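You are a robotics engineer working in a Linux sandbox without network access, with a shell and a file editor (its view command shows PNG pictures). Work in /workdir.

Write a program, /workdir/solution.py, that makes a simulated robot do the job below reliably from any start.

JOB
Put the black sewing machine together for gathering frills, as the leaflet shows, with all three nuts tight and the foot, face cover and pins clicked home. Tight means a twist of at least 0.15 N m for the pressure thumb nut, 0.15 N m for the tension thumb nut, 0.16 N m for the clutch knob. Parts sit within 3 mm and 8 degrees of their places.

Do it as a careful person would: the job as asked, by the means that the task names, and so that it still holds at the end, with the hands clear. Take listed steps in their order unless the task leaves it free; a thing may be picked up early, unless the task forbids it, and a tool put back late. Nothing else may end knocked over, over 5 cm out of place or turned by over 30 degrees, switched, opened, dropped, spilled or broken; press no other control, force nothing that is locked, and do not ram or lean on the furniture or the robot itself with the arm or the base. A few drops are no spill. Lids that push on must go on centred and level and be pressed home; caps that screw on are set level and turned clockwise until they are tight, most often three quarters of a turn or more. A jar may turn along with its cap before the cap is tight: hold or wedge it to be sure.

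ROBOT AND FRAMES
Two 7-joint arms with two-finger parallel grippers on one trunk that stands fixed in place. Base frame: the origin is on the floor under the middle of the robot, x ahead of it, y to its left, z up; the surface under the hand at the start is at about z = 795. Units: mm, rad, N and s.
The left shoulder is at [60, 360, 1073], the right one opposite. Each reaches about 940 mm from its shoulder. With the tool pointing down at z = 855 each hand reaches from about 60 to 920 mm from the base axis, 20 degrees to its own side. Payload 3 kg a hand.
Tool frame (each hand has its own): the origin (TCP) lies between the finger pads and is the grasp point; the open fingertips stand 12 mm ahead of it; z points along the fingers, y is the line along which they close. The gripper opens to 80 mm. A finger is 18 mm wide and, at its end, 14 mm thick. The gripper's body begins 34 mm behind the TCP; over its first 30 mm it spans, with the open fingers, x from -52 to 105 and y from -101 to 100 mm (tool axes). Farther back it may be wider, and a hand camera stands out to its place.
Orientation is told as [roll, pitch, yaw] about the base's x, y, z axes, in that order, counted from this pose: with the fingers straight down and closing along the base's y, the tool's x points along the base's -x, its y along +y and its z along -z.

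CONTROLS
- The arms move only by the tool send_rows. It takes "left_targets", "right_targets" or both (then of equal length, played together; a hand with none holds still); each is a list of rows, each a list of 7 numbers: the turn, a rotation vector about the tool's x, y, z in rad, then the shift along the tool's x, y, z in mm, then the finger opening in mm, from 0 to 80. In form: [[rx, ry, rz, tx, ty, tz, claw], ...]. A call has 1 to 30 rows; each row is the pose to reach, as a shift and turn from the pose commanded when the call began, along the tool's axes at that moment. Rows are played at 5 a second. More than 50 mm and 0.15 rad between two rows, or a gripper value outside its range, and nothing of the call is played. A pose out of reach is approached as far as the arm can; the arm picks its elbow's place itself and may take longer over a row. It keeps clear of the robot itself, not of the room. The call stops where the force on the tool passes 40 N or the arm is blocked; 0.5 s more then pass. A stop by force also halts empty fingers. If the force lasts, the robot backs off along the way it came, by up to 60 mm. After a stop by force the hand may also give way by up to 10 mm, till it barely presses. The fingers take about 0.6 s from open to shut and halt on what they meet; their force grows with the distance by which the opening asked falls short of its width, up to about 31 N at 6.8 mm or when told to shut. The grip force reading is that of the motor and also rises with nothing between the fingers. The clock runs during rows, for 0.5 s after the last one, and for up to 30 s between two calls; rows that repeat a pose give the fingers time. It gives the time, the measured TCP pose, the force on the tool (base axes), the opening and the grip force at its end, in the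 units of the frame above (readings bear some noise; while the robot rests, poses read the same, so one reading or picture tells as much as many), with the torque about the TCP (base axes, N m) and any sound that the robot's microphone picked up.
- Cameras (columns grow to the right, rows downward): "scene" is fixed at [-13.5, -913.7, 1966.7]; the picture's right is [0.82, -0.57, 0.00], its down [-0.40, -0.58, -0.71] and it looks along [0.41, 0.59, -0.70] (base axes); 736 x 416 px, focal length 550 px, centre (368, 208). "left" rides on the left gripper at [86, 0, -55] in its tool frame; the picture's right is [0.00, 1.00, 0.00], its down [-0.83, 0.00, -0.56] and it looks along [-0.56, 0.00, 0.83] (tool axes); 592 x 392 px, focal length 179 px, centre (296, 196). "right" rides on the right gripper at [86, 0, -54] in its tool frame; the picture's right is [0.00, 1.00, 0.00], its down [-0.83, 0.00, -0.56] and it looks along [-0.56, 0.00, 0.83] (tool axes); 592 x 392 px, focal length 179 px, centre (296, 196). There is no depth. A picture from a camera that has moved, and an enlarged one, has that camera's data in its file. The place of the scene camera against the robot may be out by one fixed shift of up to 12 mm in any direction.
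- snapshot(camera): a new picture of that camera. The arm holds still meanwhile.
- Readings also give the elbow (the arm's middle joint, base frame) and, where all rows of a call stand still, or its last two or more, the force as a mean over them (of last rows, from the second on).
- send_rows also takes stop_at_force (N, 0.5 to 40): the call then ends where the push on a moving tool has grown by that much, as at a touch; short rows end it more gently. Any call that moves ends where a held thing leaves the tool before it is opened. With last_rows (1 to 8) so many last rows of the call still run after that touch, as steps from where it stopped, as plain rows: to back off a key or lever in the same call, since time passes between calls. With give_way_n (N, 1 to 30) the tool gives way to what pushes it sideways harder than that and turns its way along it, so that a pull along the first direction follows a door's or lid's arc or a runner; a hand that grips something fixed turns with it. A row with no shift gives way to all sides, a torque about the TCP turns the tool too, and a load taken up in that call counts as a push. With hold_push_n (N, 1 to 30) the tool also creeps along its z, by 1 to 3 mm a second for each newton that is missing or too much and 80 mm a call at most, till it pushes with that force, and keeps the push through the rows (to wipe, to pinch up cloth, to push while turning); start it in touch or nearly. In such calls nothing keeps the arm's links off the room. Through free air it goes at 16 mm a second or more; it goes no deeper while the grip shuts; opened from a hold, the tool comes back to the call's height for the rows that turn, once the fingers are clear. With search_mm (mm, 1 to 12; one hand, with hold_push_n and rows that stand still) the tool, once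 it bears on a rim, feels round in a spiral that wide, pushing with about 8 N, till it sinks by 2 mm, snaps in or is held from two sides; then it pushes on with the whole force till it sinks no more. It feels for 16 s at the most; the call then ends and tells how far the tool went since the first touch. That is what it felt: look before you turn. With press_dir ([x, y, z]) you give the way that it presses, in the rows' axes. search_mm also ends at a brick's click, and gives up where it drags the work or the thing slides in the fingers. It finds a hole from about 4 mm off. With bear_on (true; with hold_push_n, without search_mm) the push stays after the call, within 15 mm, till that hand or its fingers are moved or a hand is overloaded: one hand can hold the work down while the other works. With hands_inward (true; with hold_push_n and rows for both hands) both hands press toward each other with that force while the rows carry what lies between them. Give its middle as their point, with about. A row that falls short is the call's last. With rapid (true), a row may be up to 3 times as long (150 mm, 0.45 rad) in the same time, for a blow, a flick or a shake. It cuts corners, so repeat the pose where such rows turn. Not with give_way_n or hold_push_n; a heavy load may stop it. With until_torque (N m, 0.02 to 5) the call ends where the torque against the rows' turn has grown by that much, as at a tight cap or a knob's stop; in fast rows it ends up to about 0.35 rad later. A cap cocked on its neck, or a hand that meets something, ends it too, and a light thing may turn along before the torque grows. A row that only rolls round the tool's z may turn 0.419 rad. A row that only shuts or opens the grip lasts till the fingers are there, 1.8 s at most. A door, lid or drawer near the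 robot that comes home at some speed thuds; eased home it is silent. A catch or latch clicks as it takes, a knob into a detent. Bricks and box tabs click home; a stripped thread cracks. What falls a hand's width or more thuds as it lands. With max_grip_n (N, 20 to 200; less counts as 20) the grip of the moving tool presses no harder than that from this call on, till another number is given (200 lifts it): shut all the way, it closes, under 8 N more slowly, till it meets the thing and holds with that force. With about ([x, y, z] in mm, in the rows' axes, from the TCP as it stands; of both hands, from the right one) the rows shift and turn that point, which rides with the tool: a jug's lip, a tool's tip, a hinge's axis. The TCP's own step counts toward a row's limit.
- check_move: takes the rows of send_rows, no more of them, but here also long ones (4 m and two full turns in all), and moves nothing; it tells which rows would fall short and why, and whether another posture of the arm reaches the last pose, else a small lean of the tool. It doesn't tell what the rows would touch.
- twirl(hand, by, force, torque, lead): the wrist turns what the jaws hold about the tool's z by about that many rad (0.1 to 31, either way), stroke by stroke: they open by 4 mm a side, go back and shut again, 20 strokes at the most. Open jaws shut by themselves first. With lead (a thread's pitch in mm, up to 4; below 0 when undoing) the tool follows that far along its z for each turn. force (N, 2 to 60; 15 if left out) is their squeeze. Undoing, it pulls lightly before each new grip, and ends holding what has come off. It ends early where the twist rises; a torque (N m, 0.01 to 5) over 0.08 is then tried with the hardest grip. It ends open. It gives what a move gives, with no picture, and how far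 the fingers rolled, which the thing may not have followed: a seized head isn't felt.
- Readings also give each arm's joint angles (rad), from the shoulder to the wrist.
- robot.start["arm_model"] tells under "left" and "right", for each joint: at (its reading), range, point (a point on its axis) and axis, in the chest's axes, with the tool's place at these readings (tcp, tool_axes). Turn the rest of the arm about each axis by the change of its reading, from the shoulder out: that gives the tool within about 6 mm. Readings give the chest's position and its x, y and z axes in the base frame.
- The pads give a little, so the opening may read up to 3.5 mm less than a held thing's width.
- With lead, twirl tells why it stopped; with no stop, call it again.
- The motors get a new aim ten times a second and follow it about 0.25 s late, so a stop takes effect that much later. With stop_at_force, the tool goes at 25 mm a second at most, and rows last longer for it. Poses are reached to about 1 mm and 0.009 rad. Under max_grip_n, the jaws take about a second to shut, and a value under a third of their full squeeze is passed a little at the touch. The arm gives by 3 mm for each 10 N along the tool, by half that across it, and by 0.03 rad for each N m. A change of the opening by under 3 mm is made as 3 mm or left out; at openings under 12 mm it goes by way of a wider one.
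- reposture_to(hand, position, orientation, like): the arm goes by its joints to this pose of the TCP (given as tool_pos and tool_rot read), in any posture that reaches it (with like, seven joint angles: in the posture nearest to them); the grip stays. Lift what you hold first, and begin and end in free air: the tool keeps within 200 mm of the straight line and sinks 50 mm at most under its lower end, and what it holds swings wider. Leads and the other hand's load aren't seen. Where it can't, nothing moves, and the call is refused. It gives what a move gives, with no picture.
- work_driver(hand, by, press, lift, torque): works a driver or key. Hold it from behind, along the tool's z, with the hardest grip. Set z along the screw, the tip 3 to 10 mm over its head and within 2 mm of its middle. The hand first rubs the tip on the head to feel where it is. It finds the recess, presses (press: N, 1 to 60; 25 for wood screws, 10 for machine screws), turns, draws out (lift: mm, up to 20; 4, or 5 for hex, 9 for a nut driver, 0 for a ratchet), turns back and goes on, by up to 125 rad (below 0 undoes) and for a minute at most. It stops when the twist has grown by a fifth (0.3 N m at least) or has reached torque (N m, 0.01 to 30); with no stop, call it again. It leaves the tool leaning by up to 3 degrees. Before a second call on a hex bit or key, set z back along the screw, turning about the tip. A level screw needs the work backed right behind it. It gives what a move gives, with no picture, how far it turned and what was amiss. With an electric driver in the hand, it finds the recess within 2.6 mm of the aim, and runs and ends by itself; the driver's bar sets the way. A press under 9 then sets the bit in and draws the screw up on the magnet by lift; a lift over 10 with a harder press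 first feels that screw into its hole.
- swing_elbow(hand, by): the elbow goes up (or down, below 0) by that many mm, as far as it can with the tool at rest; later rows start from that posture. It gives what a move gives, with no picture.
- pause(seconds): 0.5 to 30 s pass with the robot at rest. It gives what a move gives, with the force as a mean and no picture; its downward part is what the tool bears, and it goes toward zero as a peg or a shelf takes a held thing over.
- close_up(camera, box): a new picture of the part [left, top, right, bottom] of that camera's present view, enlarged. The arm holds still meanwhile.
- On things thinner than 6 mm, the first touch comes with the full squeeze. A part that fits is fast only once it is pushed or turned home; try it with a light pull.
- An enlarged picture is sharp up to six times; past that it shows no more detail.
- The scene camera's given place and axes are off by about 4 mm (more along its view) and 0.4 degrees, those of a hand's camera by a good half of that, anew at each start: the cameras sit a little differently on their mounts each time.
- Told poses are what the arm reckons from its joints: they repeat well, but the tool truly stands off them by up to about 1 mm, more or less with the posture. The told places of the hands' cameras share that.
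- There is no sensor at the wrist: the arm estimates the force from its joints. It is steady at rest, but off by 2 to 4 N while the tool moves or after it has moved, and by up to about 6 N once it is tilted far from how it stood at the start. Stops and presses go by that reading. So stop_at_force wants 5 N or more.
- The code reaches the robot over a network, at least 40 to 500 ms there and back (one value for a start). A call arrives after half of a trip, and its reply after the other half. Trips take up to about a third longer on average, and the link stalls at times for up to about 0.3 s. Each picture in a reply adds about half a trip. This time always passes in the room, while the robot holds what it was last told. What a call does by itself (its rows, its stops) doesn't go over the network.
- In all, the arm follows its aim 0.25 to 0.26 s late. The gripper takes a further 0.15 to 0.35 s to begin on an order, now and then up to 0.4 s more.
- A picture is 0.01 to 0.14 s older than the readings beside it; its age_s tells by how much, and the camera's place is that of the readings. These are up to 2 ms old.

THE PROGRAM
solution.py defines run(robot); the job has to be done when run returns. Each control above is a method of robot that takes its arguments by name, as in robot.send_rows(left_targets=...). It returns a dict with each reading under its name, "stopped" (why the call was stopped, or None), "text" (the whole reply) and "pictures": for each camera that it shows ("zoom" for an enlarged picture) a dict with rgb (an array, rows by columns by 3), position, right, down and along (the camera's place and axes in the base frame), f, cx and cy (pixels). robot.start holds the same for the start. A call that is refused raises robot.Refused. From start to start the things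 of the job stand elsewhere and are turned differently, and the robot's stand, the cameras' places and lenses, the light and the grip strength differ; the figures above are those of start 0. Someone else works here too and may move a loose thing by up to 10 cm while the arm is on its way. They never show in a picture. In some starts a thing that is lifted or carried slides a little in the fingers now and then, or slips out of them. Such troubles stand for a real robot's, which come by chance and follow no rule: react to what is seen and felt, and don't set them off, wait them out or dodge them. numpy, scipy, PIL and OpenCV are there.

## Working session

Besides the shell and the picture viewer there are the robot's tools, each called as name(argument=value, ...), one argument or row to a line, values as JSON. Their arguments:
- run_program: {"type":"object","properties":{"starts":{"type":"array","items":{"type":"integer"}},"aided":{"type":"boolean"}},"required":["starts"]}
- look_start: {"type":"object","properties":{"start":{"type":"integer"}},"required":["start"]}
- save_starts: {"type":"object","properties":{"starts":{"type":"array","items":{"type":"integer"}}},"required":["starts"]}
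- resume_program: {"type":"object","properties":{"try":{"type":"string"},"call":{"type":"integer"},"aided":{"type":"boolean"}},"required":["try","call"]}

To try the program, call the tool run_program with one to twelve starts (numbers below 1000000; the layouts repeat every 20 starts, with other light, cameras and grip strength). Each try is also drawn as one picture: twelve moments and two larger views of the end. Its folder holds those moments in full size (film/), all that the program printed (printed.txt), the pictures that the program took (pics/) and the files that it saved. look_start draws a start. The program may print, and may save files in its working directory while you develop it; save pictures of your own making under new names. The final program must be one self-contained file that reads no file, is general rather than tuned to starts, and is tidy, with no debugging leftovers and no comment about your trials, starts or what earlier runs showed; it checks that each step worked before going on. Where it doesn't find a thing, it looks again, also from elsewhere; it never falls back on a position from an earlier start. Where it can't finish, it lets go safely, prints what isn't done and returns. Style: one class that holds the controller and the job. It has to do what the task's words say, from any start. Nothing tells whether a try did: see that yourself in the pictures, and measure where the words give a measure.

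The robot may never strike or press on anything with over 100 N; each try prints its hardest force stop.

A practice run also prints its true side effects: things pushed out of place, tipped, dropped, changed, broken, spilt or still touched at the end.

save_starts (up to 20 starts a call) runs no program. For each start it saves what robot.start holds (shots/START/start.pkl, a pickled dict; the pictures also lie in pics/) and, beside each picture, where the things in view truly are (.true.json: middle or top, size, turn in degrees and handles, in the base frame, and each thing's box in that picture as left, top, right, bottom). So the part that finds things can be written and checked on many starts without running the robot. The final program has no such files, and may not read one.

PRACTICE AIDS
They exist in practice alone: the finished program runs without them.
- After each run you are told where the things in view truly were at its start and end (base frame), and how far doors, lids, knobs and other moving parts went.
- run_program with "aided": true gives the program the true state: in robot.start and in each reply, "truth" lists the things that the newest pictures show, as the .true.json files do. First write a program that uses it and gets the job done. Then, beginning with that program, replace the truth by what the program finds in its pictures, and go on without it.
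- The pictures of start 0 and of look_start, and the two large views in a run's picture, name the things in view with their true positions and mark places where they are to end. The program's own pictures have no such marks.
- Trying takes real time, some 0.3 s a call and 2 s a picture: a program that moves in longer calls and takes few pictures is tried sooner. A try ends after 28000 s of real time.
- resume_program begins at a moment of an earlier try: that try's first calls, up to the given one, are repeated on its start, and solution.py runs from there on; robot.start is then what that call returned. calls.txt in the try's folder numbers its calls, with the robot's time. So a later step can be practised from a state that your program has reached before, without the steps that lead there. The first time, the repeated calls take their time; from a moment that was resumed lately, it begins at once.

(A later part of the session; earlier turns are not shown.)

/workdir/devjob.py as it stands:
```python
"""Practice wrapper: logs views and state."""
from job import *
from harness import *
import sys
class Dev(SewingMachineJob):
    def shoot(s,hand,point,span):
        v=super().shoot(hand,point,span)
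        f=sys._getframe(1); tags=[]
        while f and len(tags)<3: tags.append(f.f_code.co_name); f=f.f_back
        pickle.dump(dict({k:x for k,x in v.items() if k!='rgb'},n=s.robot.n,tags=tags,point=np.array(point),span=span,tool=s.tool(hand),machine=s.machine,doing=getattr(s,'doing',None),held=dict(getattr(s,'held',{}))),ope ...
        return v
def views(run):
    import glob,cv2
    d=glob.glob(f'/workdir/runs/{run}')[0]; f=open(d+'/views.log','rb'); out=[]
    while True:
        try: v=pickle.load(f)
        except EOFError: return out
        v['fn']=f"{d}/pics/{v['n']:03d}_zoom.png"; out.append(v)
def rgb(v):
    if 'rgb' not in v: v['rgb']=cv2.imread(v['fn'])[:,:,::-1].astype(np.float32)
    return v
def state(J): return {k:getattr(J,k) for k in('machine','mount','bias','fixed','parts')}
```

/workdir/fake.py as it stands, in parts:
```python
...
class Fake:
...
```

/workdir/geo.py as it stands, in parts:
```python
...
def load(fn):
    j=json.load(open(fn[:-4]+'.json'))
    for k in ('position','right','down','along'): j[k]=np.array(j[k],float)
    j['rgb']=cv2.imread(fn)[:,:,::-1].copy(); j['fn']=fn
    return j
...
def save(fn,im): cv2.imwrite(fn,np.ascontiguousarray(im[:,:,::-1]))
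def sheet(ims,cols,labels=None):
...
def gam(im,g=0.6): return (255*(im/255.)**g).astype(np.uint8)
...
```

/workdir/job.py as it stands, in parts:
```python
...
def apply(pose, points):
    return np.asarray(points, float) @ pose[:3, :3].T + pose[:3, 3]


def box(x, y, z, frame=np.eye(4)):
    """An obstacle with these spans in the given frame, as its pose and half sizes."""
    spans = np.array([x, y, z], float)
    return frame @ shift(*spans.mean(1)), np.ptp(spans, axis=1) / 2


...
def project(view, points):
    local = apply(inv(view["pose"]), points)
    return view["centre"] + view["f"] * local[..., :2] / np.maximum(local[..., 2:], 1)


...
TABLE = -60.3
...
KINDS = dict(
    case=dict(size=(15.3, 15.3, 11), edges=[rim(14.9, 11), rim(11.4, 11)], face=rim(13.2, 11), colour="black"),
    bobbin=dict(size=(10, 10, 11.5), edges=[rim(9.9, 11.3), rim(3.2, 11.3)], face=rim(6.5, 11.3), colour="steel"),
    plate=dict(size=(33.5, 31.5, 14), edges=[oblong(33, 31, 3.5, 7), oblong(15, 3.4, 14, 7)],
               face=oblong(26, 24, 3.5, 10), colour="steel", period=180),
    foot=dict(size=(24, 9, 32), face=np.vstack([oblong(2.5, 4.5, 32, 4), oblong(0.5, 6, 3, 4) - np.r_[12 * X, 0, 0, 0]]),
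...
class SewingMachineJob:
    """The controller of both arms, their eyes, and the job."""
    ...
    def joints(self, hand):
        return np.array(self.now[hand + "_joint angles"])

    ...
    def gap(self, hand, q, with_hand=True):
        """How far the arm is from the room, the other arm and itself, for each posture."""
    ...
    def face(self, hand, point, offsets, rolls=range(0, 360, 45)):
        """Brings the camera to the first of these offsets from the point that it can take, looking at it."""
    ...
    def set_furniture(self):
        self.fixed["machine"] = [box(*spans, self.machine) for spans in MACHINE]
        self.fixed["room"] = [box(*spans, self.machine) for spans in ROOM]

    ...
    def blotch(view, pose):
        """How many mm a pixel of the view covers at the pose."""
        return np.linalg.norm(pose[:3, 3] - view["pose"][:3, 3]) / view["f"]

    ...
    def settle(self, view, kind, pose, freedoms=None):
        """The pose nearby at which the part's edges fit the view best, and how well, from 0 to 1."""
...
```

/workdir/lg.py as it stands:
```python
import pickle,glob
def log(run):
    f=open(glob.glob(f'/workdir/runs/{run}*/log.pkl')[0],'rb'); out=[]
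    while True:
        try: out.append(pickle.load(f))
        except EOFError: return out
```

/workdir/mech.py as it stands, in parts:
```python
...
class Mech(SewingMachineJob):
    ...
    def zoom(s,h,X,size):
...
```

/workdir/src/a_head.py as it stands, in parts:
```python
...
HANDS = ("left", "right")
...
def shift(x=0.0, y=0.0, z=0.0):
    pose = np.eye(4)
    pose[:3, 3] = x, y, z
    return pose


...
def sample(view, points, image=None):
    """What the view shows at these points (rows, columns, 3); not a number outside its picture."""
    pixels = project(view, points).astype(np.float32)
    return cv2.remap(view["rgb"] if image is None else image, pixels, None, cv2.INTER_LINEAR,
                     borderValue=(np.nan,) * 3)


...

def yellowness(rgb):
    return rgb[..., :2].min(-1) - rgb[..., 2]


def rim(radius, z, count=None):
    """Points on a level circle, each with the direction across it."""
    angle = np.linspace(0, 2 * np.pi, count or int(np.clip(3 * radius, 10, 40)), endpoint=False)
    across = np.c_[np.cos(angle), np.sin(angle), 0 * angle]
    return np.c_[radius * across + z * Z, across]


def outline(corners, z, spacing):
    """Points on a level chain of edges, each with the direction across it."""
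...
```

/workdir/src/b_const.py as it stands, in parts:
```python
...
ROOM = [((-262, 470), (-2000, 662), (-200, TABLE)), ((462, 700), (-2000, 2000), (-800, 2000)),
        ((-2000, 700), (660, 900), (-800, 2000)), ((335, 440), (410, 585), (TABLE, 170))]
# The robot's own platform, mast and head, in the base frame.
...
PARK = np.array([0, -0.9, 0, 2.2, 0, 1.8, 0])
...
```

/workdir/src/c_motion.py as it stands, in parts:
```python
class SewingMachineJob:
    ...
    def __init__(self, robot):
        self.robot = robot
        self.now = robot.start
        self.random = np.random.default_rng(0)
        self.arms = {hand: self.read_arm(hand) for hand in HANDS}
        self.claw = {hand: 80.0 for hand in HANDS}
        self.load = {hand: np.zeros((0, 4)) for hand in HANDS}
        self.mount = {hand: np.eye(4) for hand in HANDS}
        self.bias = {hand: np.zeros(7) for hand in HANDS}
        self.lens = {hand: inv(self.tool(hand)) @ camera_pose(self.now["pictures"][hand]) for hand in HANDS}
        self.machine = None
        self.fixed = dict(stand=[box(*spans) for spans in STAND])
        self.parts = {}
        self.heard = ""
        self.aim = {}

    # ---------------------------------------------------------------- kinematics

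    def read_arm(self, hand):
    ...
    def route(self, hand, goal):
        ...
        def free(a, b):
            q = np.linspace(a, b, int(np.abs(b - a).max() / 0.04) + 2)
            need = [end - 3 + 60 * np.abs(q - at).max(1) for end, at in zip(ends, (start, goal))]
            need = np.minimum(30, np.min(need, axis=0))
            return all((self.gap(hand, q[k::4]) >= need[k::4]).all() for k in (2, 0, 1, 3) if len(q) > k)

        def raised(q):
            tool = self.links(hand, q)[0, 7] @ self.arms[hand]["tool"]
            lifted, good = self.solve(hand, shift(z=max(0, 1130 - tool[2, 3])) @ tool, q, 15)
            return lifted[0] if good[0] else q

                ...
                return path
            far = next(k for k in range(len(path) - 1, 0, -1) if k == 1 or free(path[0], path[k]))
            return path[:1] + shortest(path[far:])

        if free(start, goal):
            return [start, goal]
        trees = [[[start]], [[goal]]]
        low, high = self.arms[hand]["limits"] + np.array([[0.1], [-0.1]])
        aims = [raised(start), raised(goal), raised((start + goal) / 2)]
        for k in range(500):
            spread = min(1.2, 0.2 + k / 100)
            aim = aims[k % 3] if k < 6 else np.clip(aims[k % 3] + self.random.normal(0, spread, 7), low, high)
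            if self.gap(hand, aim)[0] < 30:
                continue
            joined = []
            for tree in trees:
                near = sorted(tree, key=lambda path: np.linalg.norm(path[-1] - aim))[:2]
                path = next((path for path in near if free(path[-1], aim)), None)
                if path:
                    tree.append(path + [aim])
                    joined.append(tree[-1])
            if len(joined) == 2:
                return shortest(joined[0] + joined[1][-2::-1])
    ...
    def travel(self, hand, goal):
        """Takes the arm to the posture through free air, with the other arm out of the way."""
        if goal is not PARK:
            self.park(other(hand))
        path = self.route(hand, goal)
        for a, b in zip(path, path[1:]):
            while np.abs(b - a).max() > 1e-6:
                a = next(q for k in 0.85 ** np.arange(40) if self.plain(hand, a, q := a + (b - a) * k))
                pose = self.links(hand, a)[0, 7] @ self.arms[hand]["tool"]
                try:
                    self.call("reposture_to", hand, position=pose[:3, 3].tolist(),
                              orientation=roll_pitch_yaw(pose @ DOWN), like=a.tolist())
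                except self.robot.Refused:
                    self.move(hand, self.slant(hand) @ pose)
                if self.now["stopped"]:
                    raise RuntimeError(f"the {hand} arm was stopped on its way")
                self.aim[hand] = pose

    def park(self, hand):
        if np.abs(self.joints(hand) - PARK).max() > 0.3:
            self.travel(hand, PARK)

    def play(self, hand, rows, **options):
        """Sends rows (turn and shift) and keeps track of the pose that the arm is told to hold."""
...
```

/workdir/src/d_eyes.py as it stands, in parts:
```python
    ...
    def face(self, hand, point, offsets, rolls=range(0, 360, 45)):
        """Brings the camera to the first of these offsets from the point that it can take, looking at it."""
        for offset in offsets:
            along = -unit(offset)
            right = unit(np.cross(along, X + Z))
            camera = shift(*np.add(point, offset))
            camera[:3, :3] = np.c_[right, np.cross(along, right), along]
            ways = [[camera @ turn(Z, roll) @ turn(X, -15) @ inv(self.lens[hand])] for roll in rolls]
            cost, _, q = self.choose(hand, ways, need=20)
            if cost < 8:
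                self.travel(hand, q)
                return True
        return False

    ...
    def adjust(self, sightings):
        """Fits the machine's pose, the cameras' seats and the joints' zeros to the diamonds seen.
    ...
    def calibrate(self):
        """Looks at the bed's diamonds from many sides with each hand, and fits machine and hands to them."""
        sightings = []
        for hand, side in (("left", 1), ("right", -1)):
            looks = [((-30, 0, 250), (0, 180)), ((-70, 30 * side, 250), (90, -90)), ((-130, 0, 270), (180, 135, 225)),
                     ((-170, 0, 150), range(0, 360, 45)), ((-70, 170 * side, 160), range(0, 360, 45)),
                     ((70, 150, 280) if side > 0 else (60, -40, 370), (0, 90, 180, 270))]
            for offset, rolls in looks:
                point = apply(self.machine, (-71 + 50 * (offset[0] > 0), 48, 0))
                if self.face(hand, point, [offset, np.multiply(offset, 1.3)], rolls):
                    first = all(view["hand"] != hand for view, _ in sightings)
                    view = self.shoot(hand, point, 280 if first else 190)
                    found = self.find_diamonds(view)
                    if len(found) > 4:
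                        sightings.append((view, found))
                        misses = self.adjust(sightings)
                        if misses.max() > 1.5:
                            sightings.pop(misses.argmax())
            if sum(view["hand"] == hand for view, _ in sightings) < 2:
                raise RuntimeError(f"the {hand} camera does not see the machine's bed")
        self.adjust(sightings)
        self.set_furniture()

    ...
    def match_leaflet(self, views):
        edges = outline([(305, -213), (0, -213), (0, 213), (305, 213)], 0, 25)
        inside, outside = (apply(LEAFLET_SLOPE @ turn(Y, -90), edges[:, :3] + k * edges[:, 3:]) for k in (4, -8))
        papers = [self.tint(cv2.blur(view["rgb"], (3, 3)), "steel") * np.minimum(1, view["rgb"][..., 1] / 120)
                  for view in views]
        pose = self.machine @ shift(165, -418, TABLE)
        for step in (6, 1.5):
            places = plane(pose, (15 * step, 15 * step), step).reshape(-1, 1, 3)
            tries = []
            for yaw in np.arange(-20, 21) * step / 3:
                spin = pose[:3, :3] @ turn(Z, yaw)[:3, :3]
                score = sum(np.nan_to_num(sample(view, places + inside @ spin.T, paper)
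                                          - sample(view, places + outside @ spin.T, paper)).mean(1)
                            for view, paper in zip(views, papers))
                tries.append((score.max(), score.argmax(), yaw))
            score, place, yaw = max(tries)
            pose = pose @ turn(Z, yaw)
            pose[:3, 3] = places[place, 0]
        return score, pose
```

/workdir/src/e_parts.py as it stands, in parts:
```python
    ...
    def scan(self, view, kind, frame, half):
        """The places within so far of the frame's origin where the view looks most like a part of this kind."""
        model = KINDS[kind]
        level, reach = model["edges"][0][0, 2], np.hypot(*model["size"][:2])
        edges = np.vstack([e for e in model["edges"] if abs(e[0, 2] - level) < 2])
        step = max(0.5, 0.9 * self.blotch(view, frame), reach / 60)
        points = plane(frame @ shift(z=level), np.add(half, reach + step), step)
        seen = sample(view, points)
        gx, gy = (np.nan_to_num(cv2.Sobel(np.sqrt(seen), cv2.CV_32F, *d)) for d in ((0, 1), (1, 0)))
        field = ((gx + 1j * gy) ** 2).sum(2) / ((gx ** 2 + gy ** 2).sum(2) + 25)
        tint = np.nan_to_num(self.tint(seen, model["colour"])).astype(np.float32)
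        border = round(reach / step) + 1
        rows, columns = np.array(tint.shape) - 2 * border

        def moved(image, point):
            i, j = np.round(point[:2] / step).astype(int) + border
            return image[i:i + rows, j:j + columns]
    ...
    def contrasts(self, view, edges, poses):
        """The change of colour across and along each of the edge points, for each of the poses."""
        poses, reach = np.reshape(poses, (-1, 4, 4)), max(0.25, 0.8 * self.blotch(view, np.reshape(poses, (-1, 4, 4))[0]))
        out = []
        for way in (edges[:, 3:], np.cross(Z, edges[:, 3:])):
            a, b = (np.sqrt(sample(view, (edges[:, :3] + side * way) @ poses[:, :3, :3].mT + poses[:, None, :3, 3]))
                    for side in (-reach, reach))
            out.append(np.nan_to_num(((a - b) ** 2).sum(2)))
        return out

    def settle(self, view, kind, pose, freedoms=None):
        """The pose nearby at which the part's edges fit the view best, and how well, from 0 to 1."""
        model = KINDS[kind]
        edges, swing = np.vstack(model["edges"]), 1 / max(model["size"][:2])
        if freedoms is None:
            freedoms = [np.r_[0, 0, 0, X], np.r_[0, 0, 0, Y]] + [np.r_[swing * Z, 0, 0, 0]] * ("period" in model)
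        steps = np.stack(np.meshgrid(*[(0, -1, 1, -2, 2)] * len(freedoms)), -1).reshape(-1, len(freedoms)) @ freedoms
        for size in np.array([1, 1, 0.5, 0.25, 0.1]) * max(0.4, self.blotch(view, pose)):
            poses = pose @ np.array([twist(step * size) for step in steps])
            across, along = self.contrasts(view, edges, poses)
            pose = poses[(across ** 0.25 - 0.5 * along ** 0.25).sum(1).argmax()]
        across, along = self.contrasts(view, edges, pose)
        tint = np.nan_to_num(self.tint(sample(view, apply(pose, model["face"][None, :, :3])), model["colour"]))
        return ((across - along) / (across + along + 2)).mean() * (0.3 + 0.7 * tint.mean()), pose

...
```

run_program(
  starts=[120,128,124,125],
)

```text
start 120: the program ran to its end; ended at 164 s after 86 calls; force stops 0; side effects: none; picture: runs/018_start120/film.png
truly, at the start (base frame, mm): bobbin case middle [321.0, 368.0, 745.0], turned 137.0 degrees; wound bobbin middle [806.0, 244.0, 746.0], turned -155.0 degrees; bobbin cover plate middle [397.0, 456.0, 747.0], turned 64.0 degrees; tension disc middle [572.0, 472.0, 758.0], turned -58.0 degrees; tension disc middle [601.0, 426.0, 758.0], turned -58.0 degrees; short spring middle [575.0, -246.0, 746.0], turned 179.0 degrees; spoked hand wheel middle [459.0, -256.0, 754.0], turned -177.0 degrees; clutch washer middle [630.0, 379.0, 758.0], turned -58.0 degrees; spool felt middle [623.0, 504.0, 758.0], turned -58.0 degrees; cotton reel middle [633.0, -201.0, 761.0], turned -52.0 degrees; spool felt middle [652.0, 458.0, 758.0], turned -58.0 degrees; cotton reel middle [783.0, -57.0, 761.0], turned 154.0 degrees; gathering foot middle [352.0, 225.0, 756.0], turned -128.0 degrees; face cover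 middle [443.0, 362.0, 751.0], turned -9.0 degrees; pressure thumb nut middle [564.0, -192.0, 748.0], turned 31.0 degrees; tension thumb nut middle [340.0, -87.0, 746.0], turned -176.0 degrees
truly, at the end (base frame, mm): bobbin case middle [321.0, 368.0, 745.0], turned 137.0 degrees; wound bobbin middle [806.0, 244.0, 746.0], turned -155.0 degrees; bobbin cover plate middle [397.0, 456.0, 747.0], turned 64.0 degrees; long spring middle [678.0, 174.0, 749.0], turned 141.0 degrees; tension disc middle [572.0, 472.0, 758.0], turned -58.0 degrees; tension disc middle [601.0, 426.0, 758.0], turned -58.0 degrees; short spring middle [575.0, -246.0, 746.0], turned 179.0 degrees; spoked hand wheel middle [459.0, -256.0, 754.0], turned -177.0 degrees; clutch washer middle [630.0, 379.0, 758.0], turned -58.0 degrees; spool felt middle [623.0, 504.0, 758.0], turned -58.0 degrees; cotton reel middle [633.0, -201.0, 761.0], turned -52.0 degrees; spool felt middle [652.0, 458.0, 758.0], turned -58.0 degrees; cotton reel middle [783.0, -57.0, 761.0], turned 154.0 degrees; gathering foot middle [352.0, 225.0, 756.0], turned -128.0 degrees; face cover middle [443.0, 362.0, 751.0], turned -9.0 degrees; pressure thumb nut middle [564.0, -192.0, 748.0], turned 31.0 degrees
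[541.4  70.3 800.3] 158.7 86 missing [] low {}

start 128: the program crashed; ended at 64 s after 32 calls; force stops 0; side effects: none; picture: runs/018_start128/film.png
truly, at the start (base frame, mm): bobbin case middle [288.0, 748.0, 745.0], turned -75.0 degrees; wound bobbin middle [382.0, 844.0, 746.0], turned 137.0 degrees; bobbin cover plate middle [333.0, 658.0, 747.0], turned -93.0 degrees; long spring middle [268.0, 578.0, 749.0], turned -116.0 degrees; tension disc middle [626.0, 669.0, 758.0], turned -75.0 degrees; tension disc middle [640.0, 616.0, 758.0], turned -75.0 degrees; short spring middle [298.0, 176.0, 746.0], turned 17.0 degrees; spoked hand wheel middle [372.0, -8.0, 754.0], turned -24.0 degrees; clutch washer middle [654.0, 563.0, 758.0], turned -75.0 degrees; spool felt middle [684.0, 684.0, 758.0], turned -75.0 degrees; cotton reel middle [552.0, 25.0, 761.0], turned 17.0 degrees; spool felt middle [698.0, 631.0, 758.0], turned -75.0 degrees; cotton reel middle [482.0, 127.0, 761.0], turned -124.0 degrees; gathering foot middle [317.0, 554.0, 756.0], turned -116.0 degrees; face cover middle [429.0, 763.0, 751.0], turned -5.0 degrees; pressure thumb nut middle [565.0, 200.0, 748.0], turned 80.0 degrees
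truly, at the end (base frame, mm): bobbin case middle [288.0, 748.0, 745.0], turned -75.0 degrees; wound bobbin middle [382.0, 844.0, 746.0], turned 137.0 degrees; bobbin cover plate middle [333.0, 658.0, 747.0], turned -93.0 degrees; long spring middle [268.0, 578.0, 749.0], turned -116.0 degrees; tension disc middle [626.0, 669.0, 758.0], turned -75.0 degrees; tension disc middle [640.0, 616.0, 758.0], turned -75.0 degrees; short spring middle [298.0, 176.0, 746.0], turned 17.0 degrees; spoked hand wheel middle [372.0, -8.0, 754.0], turned -24.0 degrees; spool felt middle [684.0, 684.0, 758.0], turned -75.0 degrees; cotton reel middle [552.0, 25.0, 761.0], turned 17.0 degrees; spool felt middle [698.0, 631.0, 758.0], turned -75.0 degrees; cotton reel middle [482.0, 127.0, 761.0], turned -124.0 degrees; gathering foot middle [317.0, 554.0, 756.0], turned -116.0 degrees; face cover middle [429.0, 763.0, 751.0], turned -5.0 degrees; tension thumb nut middle [574.0, 151.0, 746.0], turned 136.0 degrees; clutch knob middle [325.0, 485.0, 749.0], turned 60.0 degrees
Traceback (most recent call last):
  File "solution.py", line 5, in run
    J.find_machine(); J.calibrate(); J.find_leaflet()
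                      ~~~~~~~~~~~^^
  File "/workdir/job.py", line 632, in calibrate
    if self.face(hand, point, [offset, np.multiply(offset, 1.3)], rolls):
       ~~~~~~~~~^^^^^^^^^^^^^^^^^^^^^^^^^^^^^^^^^^^^^^^^^^^^^^^^^^^^^^^^
  File "/workdir/job.py", line 524, in face
    self.travel(hand, q)
    ~~~~~~~~~~~^^^^^^^^^
  File "/workdir/job.py", line 450, in travel
    path = self.route(hand, goal)
  File "/workdir/job.py", line 425, in route
    raise RuntimeError(f"no free way for the {hand} arm")
RuntimeError: no free way for the right arm

start 124: the program ran to its end; ended at 187 s after 102 calls; force stops 0; side effects: none; picture: runs/018_start124/film.png
truly, at the start (base frame, mm): bobbin case middle [456.0, 176.0, 745.0], turned 128.0 degrees; wound bobbin middle [492.0, 123.0, 746.0], turned -124.0 degrees; bobbin cover plate middle [580.0, 282.0, 747.0], turned -131.0 degrees; long spring middle [424.0, -119.0, 749.0], turned -85.0 degrees; tension disc middle [789.0, 368.0, 758.0], turned -118.0 degrees; tension disc middle [763.0, 319.0, 758.0], turned -118.0 degrees; short spring middle [518.0, 29.0, 746.0], turned -16.0 degrees; spoked hand wheel middle [641.0, -429.0, 754.0], turned 168.0 degrees; clutch washer middle [737.0, 271.0, 758.0], turned -118.0 degrees; spool felt middle [842.0, 339.0, 758.0], turned -118.0 degrees; cotton reel middle [567.0, -567.0, 761.0], turned -180.0 degrees; spool felt middle [816.0, 291.0, 758.0], turned -118.0 degrees; cotton reel middle [689.0, -279.0, 761.0], turned 117.0 degrees; gathering foot middle [456.0, 37.0, 756.0], turned -111.0 degrees; face cover middle [577.0, 388.0, 751.0], turned 18.0 degrees; pressure thumb nut middle [791.0, 88.0, 748.0], turned 100.0 degrees
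truly, at the end (base frame, mm): bobbin case middle [456.0, 176.0, 745.0], turned 128.0 degrees; wound bobbin middle [492.0, 123.0, 746.0], turned -124.0 degrees; bobbin cover plate middle [580.0, 282.0, 747.0], turned -131.0 degrees; long spring middle [424.0, -119.0, 749.0], turned -85.0 degrees; tension disc middle [789.0, 368.0, 758.0], turned -118.0 degrees; tension disc middle [763.0, 319.0, 758.0], turned -118.0 degrees; spoked hand wheel middle [641.0, -429.0, 754.0], turned 168.0 degrees; clutch washer middle [737.0, 271.0, 758.0], turned -118.0 degrees; spool felt middle [842.0, 339.0, 758.0], turned -118.0 degrees; cotton reel middle [567.0, -567.0, 761.0], turned -180.0 degrees; spool felt middle [816.0, 291.0, 758.0], turned -118.0 degrees; cotton reel middle [689.0, -279.0, 761.0], turned 117.0 degrees; gathering foot middle [456.0, 37.0, 756.0], turned -111.0 degrees; face cover middle [577.0, 388.0, 751.0], turned 18.0 degrees; pressure thumb nut middle [791.0, 88.0, 748.0], turned 100.0 degrees; tension thumb nut middle [469.0, -104.0, 746.0], turned -134.0 degrees
[640.4 -29.1 800.2] 186.8 102 missing [] low {'wheel': 0.47}

start 125: the program ran to its end; ended at 161 s after 92 calls; force stops 0; side effects: none; picture: runs/018_start125/film.png
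truly, at the start (base frame, mm): bobbin case middle [696.0, 394.0, 745.0], turned -128.0 degrees; wound bobbin middle [423.0, 400.0, 746.0], turned -8.0 degrees; bobbin cover plate middle [805.0, -17.0, 747.0], turned -101.0 degrees; long spring middle [438.0, -44.0, 749.0], turned -152.0 degrees; tension disc middle [620.0, 299.0, 758.0], turned -73.0 degrees; tension disc middle [636.0, 246.0, 758.0], turned -73.0 degrees; short spring middle [453.0, -485.0, 746.0], turned 43.0 degrees; spoked hand wheel middle [578.0, -409.0, 754.0], turned -61.0 degrees; clutch washer middle [652.0, 194.0, 758.0], turned -73.0 degrees; spool felt middle [677.0, 317.0, 758.0], turned -73.0 degrees; cotton reel middle [520.0, -637.0, 761.0], turned 34.0 degrees; spool felt middle [693.0, 264.0, 758.0], turned -73.0 degrees; cotton reel middle [420.0, -328.0, 761.0], turned 65.0 degrees; gathering foot middle [414.0, 38.0, 756.0], turned -88.0 degrees; face cover middle [436.0, 253.0, 751.0], turned -107.0 degrees; pressure thumb nut middle [549.0, 162.0, 748.0], turned 76.0 degrees
truly, at the end (base frame, mm): bobbin case middle [696.0, 394.0, 745.0], turned -128.0 degrees; wound bobbin middle [423.0, 400.0, 746.0], turned -8.0 degrees; bobbin cover plate middle [805.0, -17.0, 747.0], turned -101.0 degrees; long spring middle [438.0, -44.0, 749.0], turned -152.0 degrees; tension disc middle [620.0, 299.0, 758.0], turned -73.0 degrees; tension disc middle [636.0, 246.0, 758.0], turned -73.0 degrees; short spring middle [453.0, -485.0, 746.0], turned 43.0 degrees; spoked hand wheel middle [578.0, -409.0, 754.0], turned -61.0 degrees; clutch washer middle [652.0, 194.0, 758.0], turned -73.0 degrees; spool felt middle [677.0, 317.0, 758.0], turned -73.0 degrees; cotton reel middle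 [520.0, -637.0, 761.0], turned 34.0 degrees; spool felt middle [693.0, 264.0, 758.0], turned -73.0 degrees; cotton reel middle [420.0, -328.0, 761.0], turned 65.0 degrees; gathering foot middle [414.0, 38.0, 756.0], turned -88.0 degrees; face cover middle [436.0, 253.0, 751.0], turned -107.0 degrees; pressure thumb nut middle [549.0, 162.0, 748.0], turned 76.0 degrees
[589.1 -79.4 799.9] 155.6 92 missing [] low {'wheel': 0.5, 'short_spring': 0.56, 'felt 2': 0.56, 'case': 0.45}
```

```bash
cd /workdir; cat > v7.py <<'E'
from devjob import *
from geo import save,sheet,gam
import glob,sys
ims=[]
for d in sorted(glob.glob('runs/'+sys.argv[1]+'*')):
    try: S=pickle.load(open(d+'/map.pkl','rb'))
    except Exception: continue
    V=views(d[5:]); i=[k for k,v in enumerate(V) if v['tags'][0]=='find_leaflet'][0]
    v=rgb(V[i]); im=v['rgb'].astype(np.uint8).copy(); P,h=S['fixed']['leaflet'][0]
    c=project(v,apply(P,[(-20,y*213,z*152.5) for y,z in((-1,-1),(1,-1),(1,1),(-1,1))])).astype(np.int32); cv2.polylines(im,[c],True,(255,0,0))
    ims+=[im,rgb(V[i+1])['rgb'].astype(np.uint8)]
save('v/a.png',sheet(ims,2))
E
python3 v7.py 018; python3 - <<'E'
from lg import log
import numpy as np
for n,name,kw,r in log('018_start128')[-8:]: print(n,kw.get('hand'),r[kw['hand']+'_tool_pos'],np.round(r[kw['hand']+'_joint angles'],2))
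E
```

```text
22 left [276.7, 791.1, 1027.7] [-0.   -0.42 -0.94  2.54  1.84 -0.12 -1.96]
23 left [397.9, 677.1, 886.8] [-0.5   0.37 -0.58  2.26  1.08  1.39 -0.15]
24 left [359.0, 622.3, 860.2] [-0.59  0.51 -0.51  2.22  0.93  1.66  0.19]
26 left [553.5, 626.3, 979.4] [-0.42  0.67 -0.29  1.38  0.47  1.95  0.22]
28 left [308.1, 360.2, 1313.4] [-0.  -0.9  0.   2.2  0.   1.8  0. ]
29 right [342.6, -47.9, 958.5] [ 0.41 -0.08  0.67  2.5  -0.74  1.09 -0.04]
30 right [256.8, -1.4, 892.6] [ 0.51  0.07  0.77  2.55 -0.87  0.96 -0.04]
31 right [376.0, 385.0, 967.9] [ 0.78  0.79  0.49  1.43 -0.66  0.55 -3.29][ WARN:0@0.352] global loadsave.cpp:275 findDecoder imread_('/workdir/runs/018_start120/pics/040_zoom.png'): can't open/read file: check file path/integrity
Traceback (most recent call last):
  File "/workdir/v7.py", line 9, in <module>
    v=rgb(V[i]); im=v['rgb'].astype(np.uint8).copy(); P,h=S['fixed']['leaflet'][0]
  File "/workdir/devjob.py", line 20, in rgb
    if 'rgb' not in v: v['rgb']=cv2.imread(v['fn'])[:,:,::-1].astype(np.float32)
                                ~~~~~~~~~~~~~~~~~~~^^^^^^^^^^
TypeError: 'NoneType' object is not subscriptable
```

View /workdir/v/a.png

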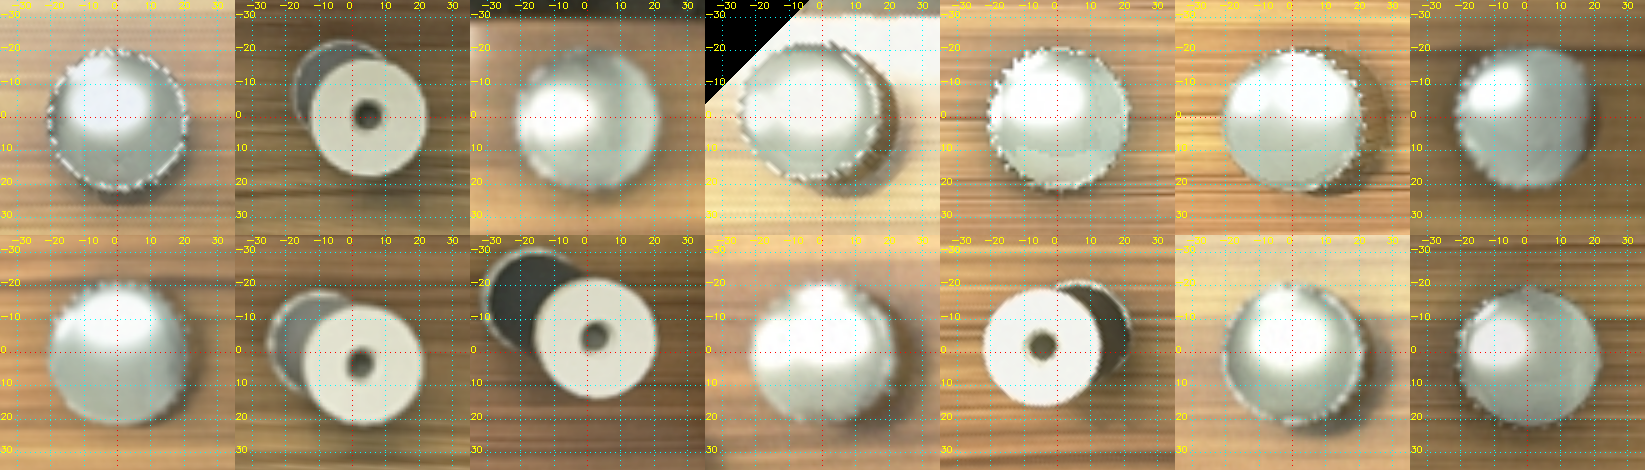

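```bash
cd /workdir; ls runs/018_start120/pics | grep png | tr '\n' ' '; python3 -c "
from devjob import *
print([v['n'] for v in views('018_start120')])"; du -sh runs; df -h /workdir | tail -1
```

```text
000_left.png 000_right.png 000_scene.png 003_zoom.png 007_zoom.png 011_zoom.png 013_zoom.png 016_zoom.png 020_zoom.png 025_zoom.png 028_zoom.png 033_zoom.png 035_zoom.png 038_zoom.png 042_zoom.png 045_zoom.png 049_zoom.png 051_zoom.png 052_zoom.png 055_zoom.png 056_zoom.png 058_zoom.png 059_zoom.png 060_zoom.png 061_zoom.png 064_zoom.png 065_zoom.png 066_zoom.png 069_zoom.png 070_zoom.png 076_zoom.png 077_zoom.png 078_zoom.png 079_zoom.png 080_zoom.png 082_zoom.png 084_zoom.png 085_zoom.png 087_zoom.png 088_zoom.png 089_zoom.png 090_zoom.png 091_zoom.png 092_zoom.png 093_zoom.png 094_zoom.png 097_zoom.png 098_zoom.png 099_zoom.png 100_zoom.png 101_zoom.png 102_zoom.png 103_zoom.png 106_zoom.png 107_zoom.png [3, 6, 9, 11, 13, 16, 20, 22, 26, 28, 30, 33, 35, 38, 40, 41, 43, 44, 45, 46, 47, 48, 50, 51, 52, 54, 55, 59, 60, 61, 62, 63, 64, 66, 67, 68, 69, 70, 71, 72, 73, 74, 75, 77, 78, 79, 80, 81, 82, 83, 85, 86]
562M	runs
/dev/vda        252G  2.3G   79G   3% /
```

```bash
cd /workdir; python3 - <<'E'
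s=open('devjob.py').read()
s=s.replace('''        v['fn']=f"{d}/pics/{v['n']:03d}_zoom.png"; out.append(v)''','''        v['fn']=fs[len(out)] if len(out)<len(fs) else None; out.append(v)''').replace("out=[]\n    while","out=[]; fs=sorted(glob.glob(d+'/pics/*zoom.png'),key=lambda f:int(f.split('/')[-1].split('_')[0]))\n    while")
open('devjob.py','w').write(s)
E
grep -c REFUSED runs/018*/printed.txt; sed -n 1,14p runs/018_start120/calls.txt; python3 v7.py 018
```

```text
runs/018_start120/printed.txt:0
runs/018_start124/printed.txt:0
runs/018_start125/printed.txt:0
runs/018_start128/printed.txt:0
1 2.0 s reposture_to
2 3.3 s reposture_to
3 3.6 s close_up
4 6.4 s reposture_to
5 8.7 s reposture_to
6 8.9 s close_up
7 14.1 s reposture_to
8 15.7 s reposture_to
9 16.0 s close_up
10 18.8 s reposture_to
11 19.1 s close_up
12 22.0 s reposture_to
13 22.3 s close_up
14 25.6 s reposture_to
```

View /workdir/v/a.png

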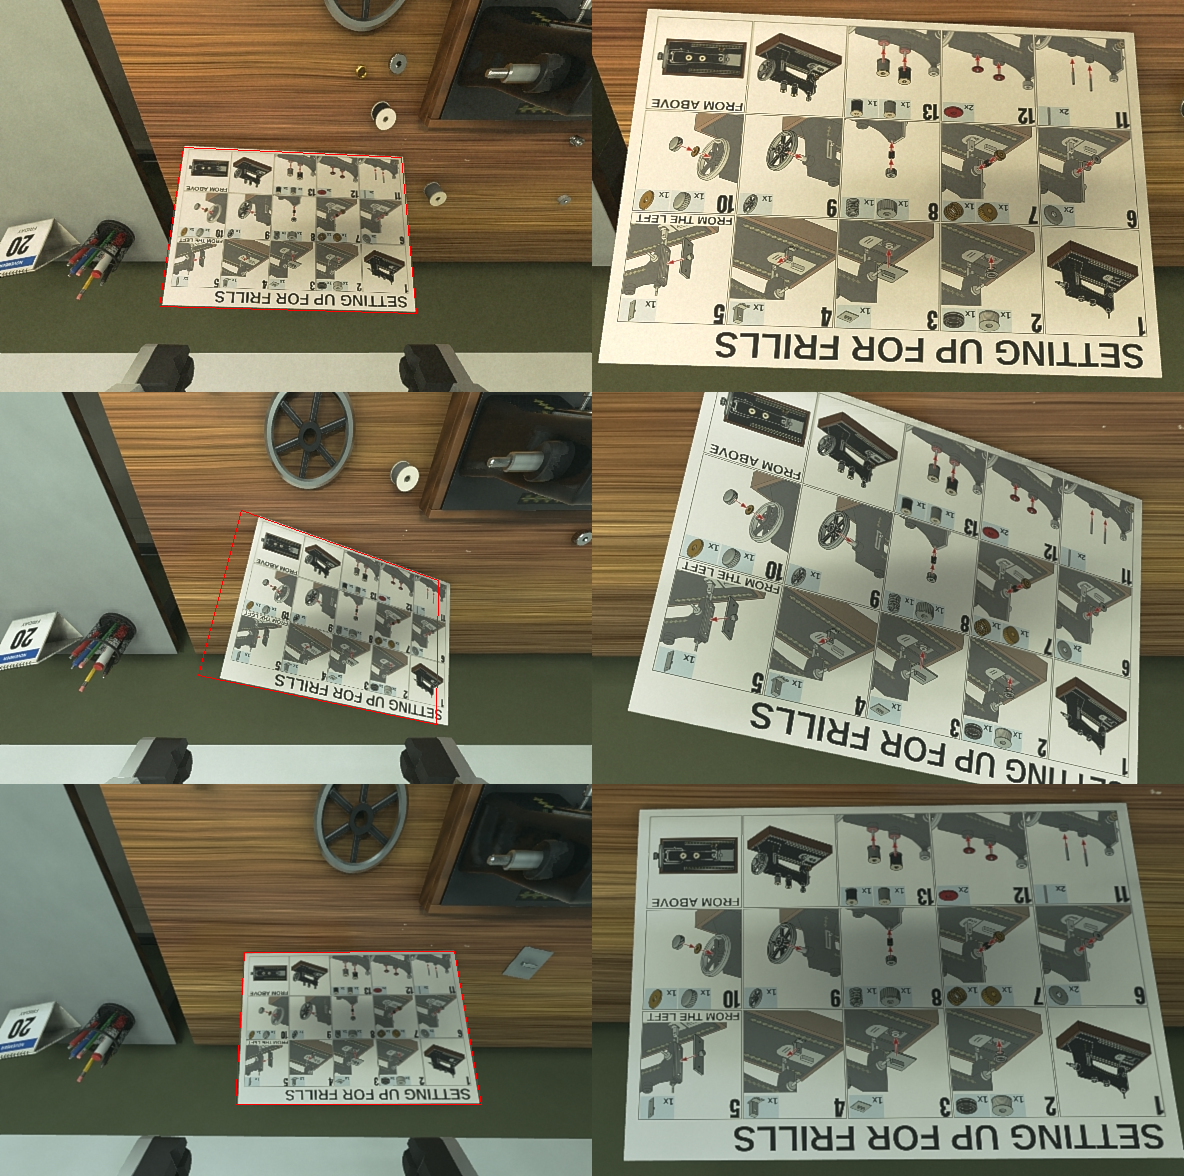

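```bash
cd /workdir; cat > v8.py <<'E'
from devjob import *
from geo import save,sheet,gam
from fake import Fake
import glob,sys
J=SewingMachineJob(Fake(0))
def overlay(v,kind,pose,span=None,size=260):
    r=span or max(KINDS[kind]['size'][:2])*1.25+8; c=project(v,apply(pose,(0,0,KINDS[kind]['edges'][0][0,2]))); h=r/J.blotch(v,pose); k=size/2/h
    A=np.array([[k,0,size/2-k*c[0]],[0,k,size/2-k*c[1]]]); im=gam(np.clip(cv2.warpAffine(rgb(v)['rgb'],A,(size,size),flags=cv2.INTER_CUBIC),0,255),0.8).copy()
    for p in project(v,apply(pose,np.vstack(KINDS[kind]['edges'])[:,:3])): cv2.circle(im,tuple(np.round(A@[*p,1]).astype(int).tolist()),1,(255,0,255),-1)
    return im
if __name__=='__main__':
  ims=[];lab=[]
  for d in sorted(glob.glob('runs/'+sys.argv[1]+'*')):
    try: S=pickle.load(open(d+'/map.pkl','rb'))
    except Exception: continue
    V=views(d[5:])
    for n in sys.argv[2:]:
        p=S['parts'][n]; Z_=[v for v in V if v['span']==170 and (np.abs(project(v,p['pose'][:3,3])-(296,196))<120).all()]
        s,pose,v=max([(*J.settle(rgb(v),p['kind'],p['pose']),v) for v in Z_],key=lambda a:a[0])
        ims.append(overlay(v,p['kind'],pose)); lab.append(f"{d[-3:]} {s:.2f}")
  save('v/a.png',sheet(ims,6,lab))
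E
python3 v8.py 018 wheel case knob short_spring "felt 2" foot
cat > t_r.py <<'E'
from devjob import *
from fake import Fake
from lg import log
F=Fake(8); J=SewingMachineJob(F); V=views('018_start128'); J.machine=V[-1]['machine']; print(J.machine[:3,3],[v['hand'] for v in V]); J.set_furniture(); J.fixed["leaflet"] = [box((70, 460), (-690, -70), (TABLE, 210), J.machine)]
F.now=dict(F.now,**log('018_start128')[-1][3]); J.now=F.now
print(J.gap('right',J.joints('right')),J.gap('right',J.joints('right'),False))
point=apply(J.machine,(-71,48,0))
old=J.route
def route(h,g):
    print('goal',g,J.gap(h,g),J.gap(h,g,False)); return old(h,g)
J.route=route
for o,r in [((-70,-30,250),(90,-90)),((-130,0,270),(180,135,225)),((-170,0,150),range(0,360,45))]:
    try: print(J.face('right',point,[o,np.multiply(o,1.3)],r))
    except RuntimeError as e: print(e)
E
python3 t_r.py
```

```text
[489.41 420.79 800.07] ['right', 'left', 'left', 'left', 'left', 'left', 'left', 'left', 'right']
[23.93] [41.37]
goal [ 0.8   0.78  0.47  1.43 -0.63  0.54 -3.3 ] [24.52] [40.61]
True
False
False
```

View /workdir/v/a.png

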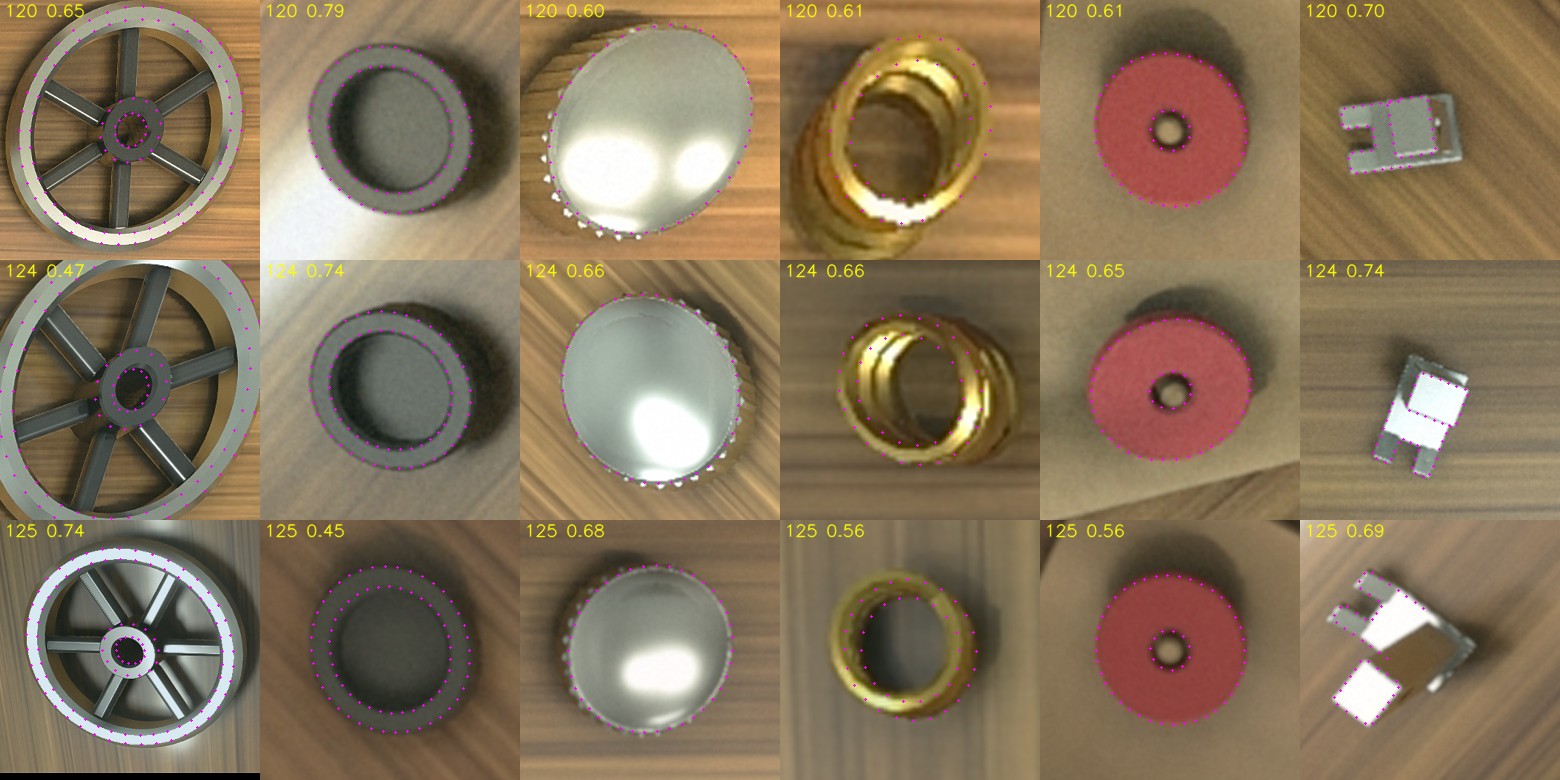

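```bash
cd /workdir; python3 - <<'E'
s=open('src/e_parts.py').read()
s=s.replace("max(0.25, 0.8 * self.blotch(view, np.reshape(poses, (-1, 4, 4))[0]))","max(0.3, self.blotch(view, np.reshape(poses, (-1, 4, 4))[0]))")
s=s.replace("a, b = (np.sqrt(sample(view, (edges","a, b = (vivid(sample(view, (edges").replace("cv2.Sobel(np.sqrt(seen),","cv2.Sobel(vivid(seen),")
s=s.replace("(across + along + 2)","(across + along + 1.2)")
open('src/e_parts.py','w').write(s)
s=open('src/a_head.py').read()
s=s.replace('''def yellowness''','''def vivid(rgb):
    """Colours on a scale that lifts the shadows and counts hue more than brightness."""
    root = np.sqrt(rgb)
    return 2 * root - root.mean(-1, keepdims=True)


def yellowness''')
open('src/a_head.py','w').write(s)
s=open('src/c_motion.py').read()
s=s.replace('''        aims = [raised(start), raised(goal), raised((start + goal) / 2)]
        for k in range(500):
            spread = min(1.2, 0.2 + k / 100)
            aim = aims[k % 3] if k < 6 else np.clip(aims[k % 3] + self.random.normal(0, spread, 7), low, high)
            if self.gap(hand, aim)[0] < 30:
                continue
''','''        aims = [raised(start), raised(goal), raised((start + goal) / 2), PARK]
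        first = aims + self.trail[hand][::-1] + aims
        for k in range(600):
            spread = min(1.2, 0.15 + k / 200)
            aim = first[k] if k < len(first) else np.clip(aims[k % 4] + self.random.normal(0, spread, 7), low, high)
            if self.gap(hand, aim)[0] < 20:
                continue
''')
s=s.replace('''            need = [end - 3 + 60 * np.abs(q - at).max(1) for end, at in zip(ends, (start, goal))]
            need = np.minimum(30, np.min(need, axis=0))
''','''            need = [end - 3 + 50 * np.maximum(0, np.abs(q - at).max(1) - 0.1) for end, at in zip(ends, (start, goal))]
            need = np.minimum(20, np.min(need, axis=0))
''')
s=s.replace('''        raise RuntimeError(f"no free way for the {hand} arm")
''','''        return None
''')
s=s.replace('''        path = self.route(hand, goal)
        for a, b''','''        path = self.route(hand, goal)
        if path is None:
            return False
        self.trail[hand] = [] if goal is PARK else (self.trail[hand] + path)[-12:]
        for a, b''')
s=s.replace('''                self.aim[hand] = pose

    def park(self, hand):
        if np.abs(self.joints(hand) - PARK).max() > 0.3:
            self.travel(hand, PARK)
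''','''                self.aim[hand] = pose
        return True

    def park(self, hand):
        if np.abs(self.joints(hand) - PARK).max() > 0.3 and not self.travel(hand, PARK):
            raise RuntimeError(f"the {hand} arm has no free way back")
''').replace('''        self.aim = {}

''','''        self.aim = {}
        self.trail = {hand: [] for hand in HANDS}

''',1)
open('src/c_motion.py','w').write(s)
s=open('src/d_eyes.py').read()
s=s.replace('''            if cost < 8:
                self.travel(hand, q)
                return True''','''            if cost < 8 and self.travel(hand, q):
                return True''')
s=s.replace('''            if sum(view["hand"] == hand for view, _ in sightings) < 2:
                raise RuntimeError(f"the {hand} camera does not see the machine's bed")
        self.adjust(sightings)
''','''        if len(sightings) < 3:
            raise RuntimeError("the machine's bed is not seen well enough")
        self.adjust(sightings)
        self.doubt = {hand: max(0, 4 - sum(view["hand"] == hand for view, _ in sightings)) for hand in HANDS}
''')
s=s.replace("outline([(305, -213), (0, -213), (0, 213), (305, 213)], 0, 25)","outline([(305, -213), (0, -213), (0, 213), (305, 213), (305, -213)], 0, 30)")
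s=s.replace("shift(165, -418, TABLE)","shift(190, -390, TABLE)").replace("(15 * step, 15 * step)","(25 * step, 30 * step)")
open('src/d_eyes.py','w').write(s)
s=open('src/b_const.py').read()
s=s.replace("((335, 440), (410, 585), (TABLE, 170))]","((335, 440), (410, 585), (TABLE, 170)),\n        ((180, 470), (-2000, -780), (TABLE, 130))]")
open('src/b_const.py','w').write(s)
E
sh build.sh; python3 t_det.py; python3 v8.py 018 wheel case knob short_spring "felt 2" foot
cat > t_h.py <<'E'
from devjob import *
from fake import Fake
import glob,job
J=SewingMachineJob(Fake(0))
for kind,rs,zs in (('knob',np.arange(20,22.6,0.3),np.arange(10,19,1.0)),):
  obs=[]
  for d in sorted(glob.glob('runs/018*')):
    try: S=pickle.load(open(d+'/map.pkl','rb'))
    except Exception: continue
    p=S['parts'][kind]['pose']; V=[rgb(v) for v in views(d[5:])[14:] if (np.abs(project(v,p[:3,3])-(296,196))<(270,170)).all()]
    obs.append((p,V)); print(d,p[:3,3],len(V))
  for z in zs:
    row=[]
    for r in rs:
        KINDS[kind]['edges']=[rim(r,z)]; sc=[];sp=[]
        for p,V in obs:
            R=[J.settle(v,kind,J.settle(v,kind,p)[1]) for v in V]; R=[a for a in R if a[0]>0.4]
            sc+=[a[0] for a in R]; sp+=list(np.linalg.norm([a[1][:2,3]-np.mean([b[1][:2,3] for b in R],0) for a in R] or [[0,0]],axis=1))
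        row.append(f"{np.mean(sc):.2f}/{np.mean(sp):.1f}")
    print(z,*row)
E
python3 t_h.py
```

```text
runs/018_start120 [ 423.75 -390.32  739.99] 2
runs/018_start124 [ 517.95 -341.77  739.9 ] 5
runs/018_start125 [ 422.88 -100.66  739.64] 5
10.0 0.64/1.5 0.70/1.5 0.75/1.5 0.72/1.6 0.65/1.6 0.63/1.5 0.60/1.3 0.59/1.4 0.56/1.3
11.0 0.67/1.2 0.71/1.1 0.75/1.2 0.71/1.2 0.64/1.3 0.62/1.1 0.61/1.0 0.59/1.0 0.58/1.5
12.0 0.68/0.9 0.72/0.8 0.75/0.9 0.70/0.9 0.64/0.9 0.62/0.8 0.62/0.8 0.59/1.0 0.59/1.3
13.0 0.69/0.8 0.73/0.6 0.74/0.7 0.69/0.7 0.63/0.7 0.61/0.6 0.61/0.8 0.58/1.1 0.57/1.3
14.0 0.70/0.7 0.74/0.6 0.74/0.5 0.68/0.5 0.63/0.7 0.62/0.6 0.60/1.0 0.58/1.1 0.60/1.3
15.0 0.70/0.8 0.74/0.7 0.73/0.6 0.66/0.5 0.63/0.8 0.61/0.9 0.60/1.2 0.62/1.4 0.57/1.5
16.0 0.70/1.0 0.75/0.9 0.71/0.8 0.66/0.7 0.63/1.1 0.61/1.1 0.63/1.3 0.67/1.3 0.55/1.5
17.0 0.72/1.3 0.75/1.1 0.71/1.1 0.65/1.2 0.61/1.4 0.60/1.4 0.64/1.5 0.66/1.6 0.54/1.7
18.0 0.72/1.5 0.75/1.4 0.70/1.4 0.64/1.4 0.61/1.7 0.61/1.8 0.66/1.8 0.65/1.9 0.57/2.2Traceback (most recent call last):
  File "/workdir/t_det.py", line 15, in <module>
    c=J.scan(v,kind,shift(*t['centre'][:2],base(kind)),(14,14),(-60,60) if kind=='foot' else (-180,180))
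TypeError: SewingMachineJob.scan() takes 5 positional arguments but 6 were given
```

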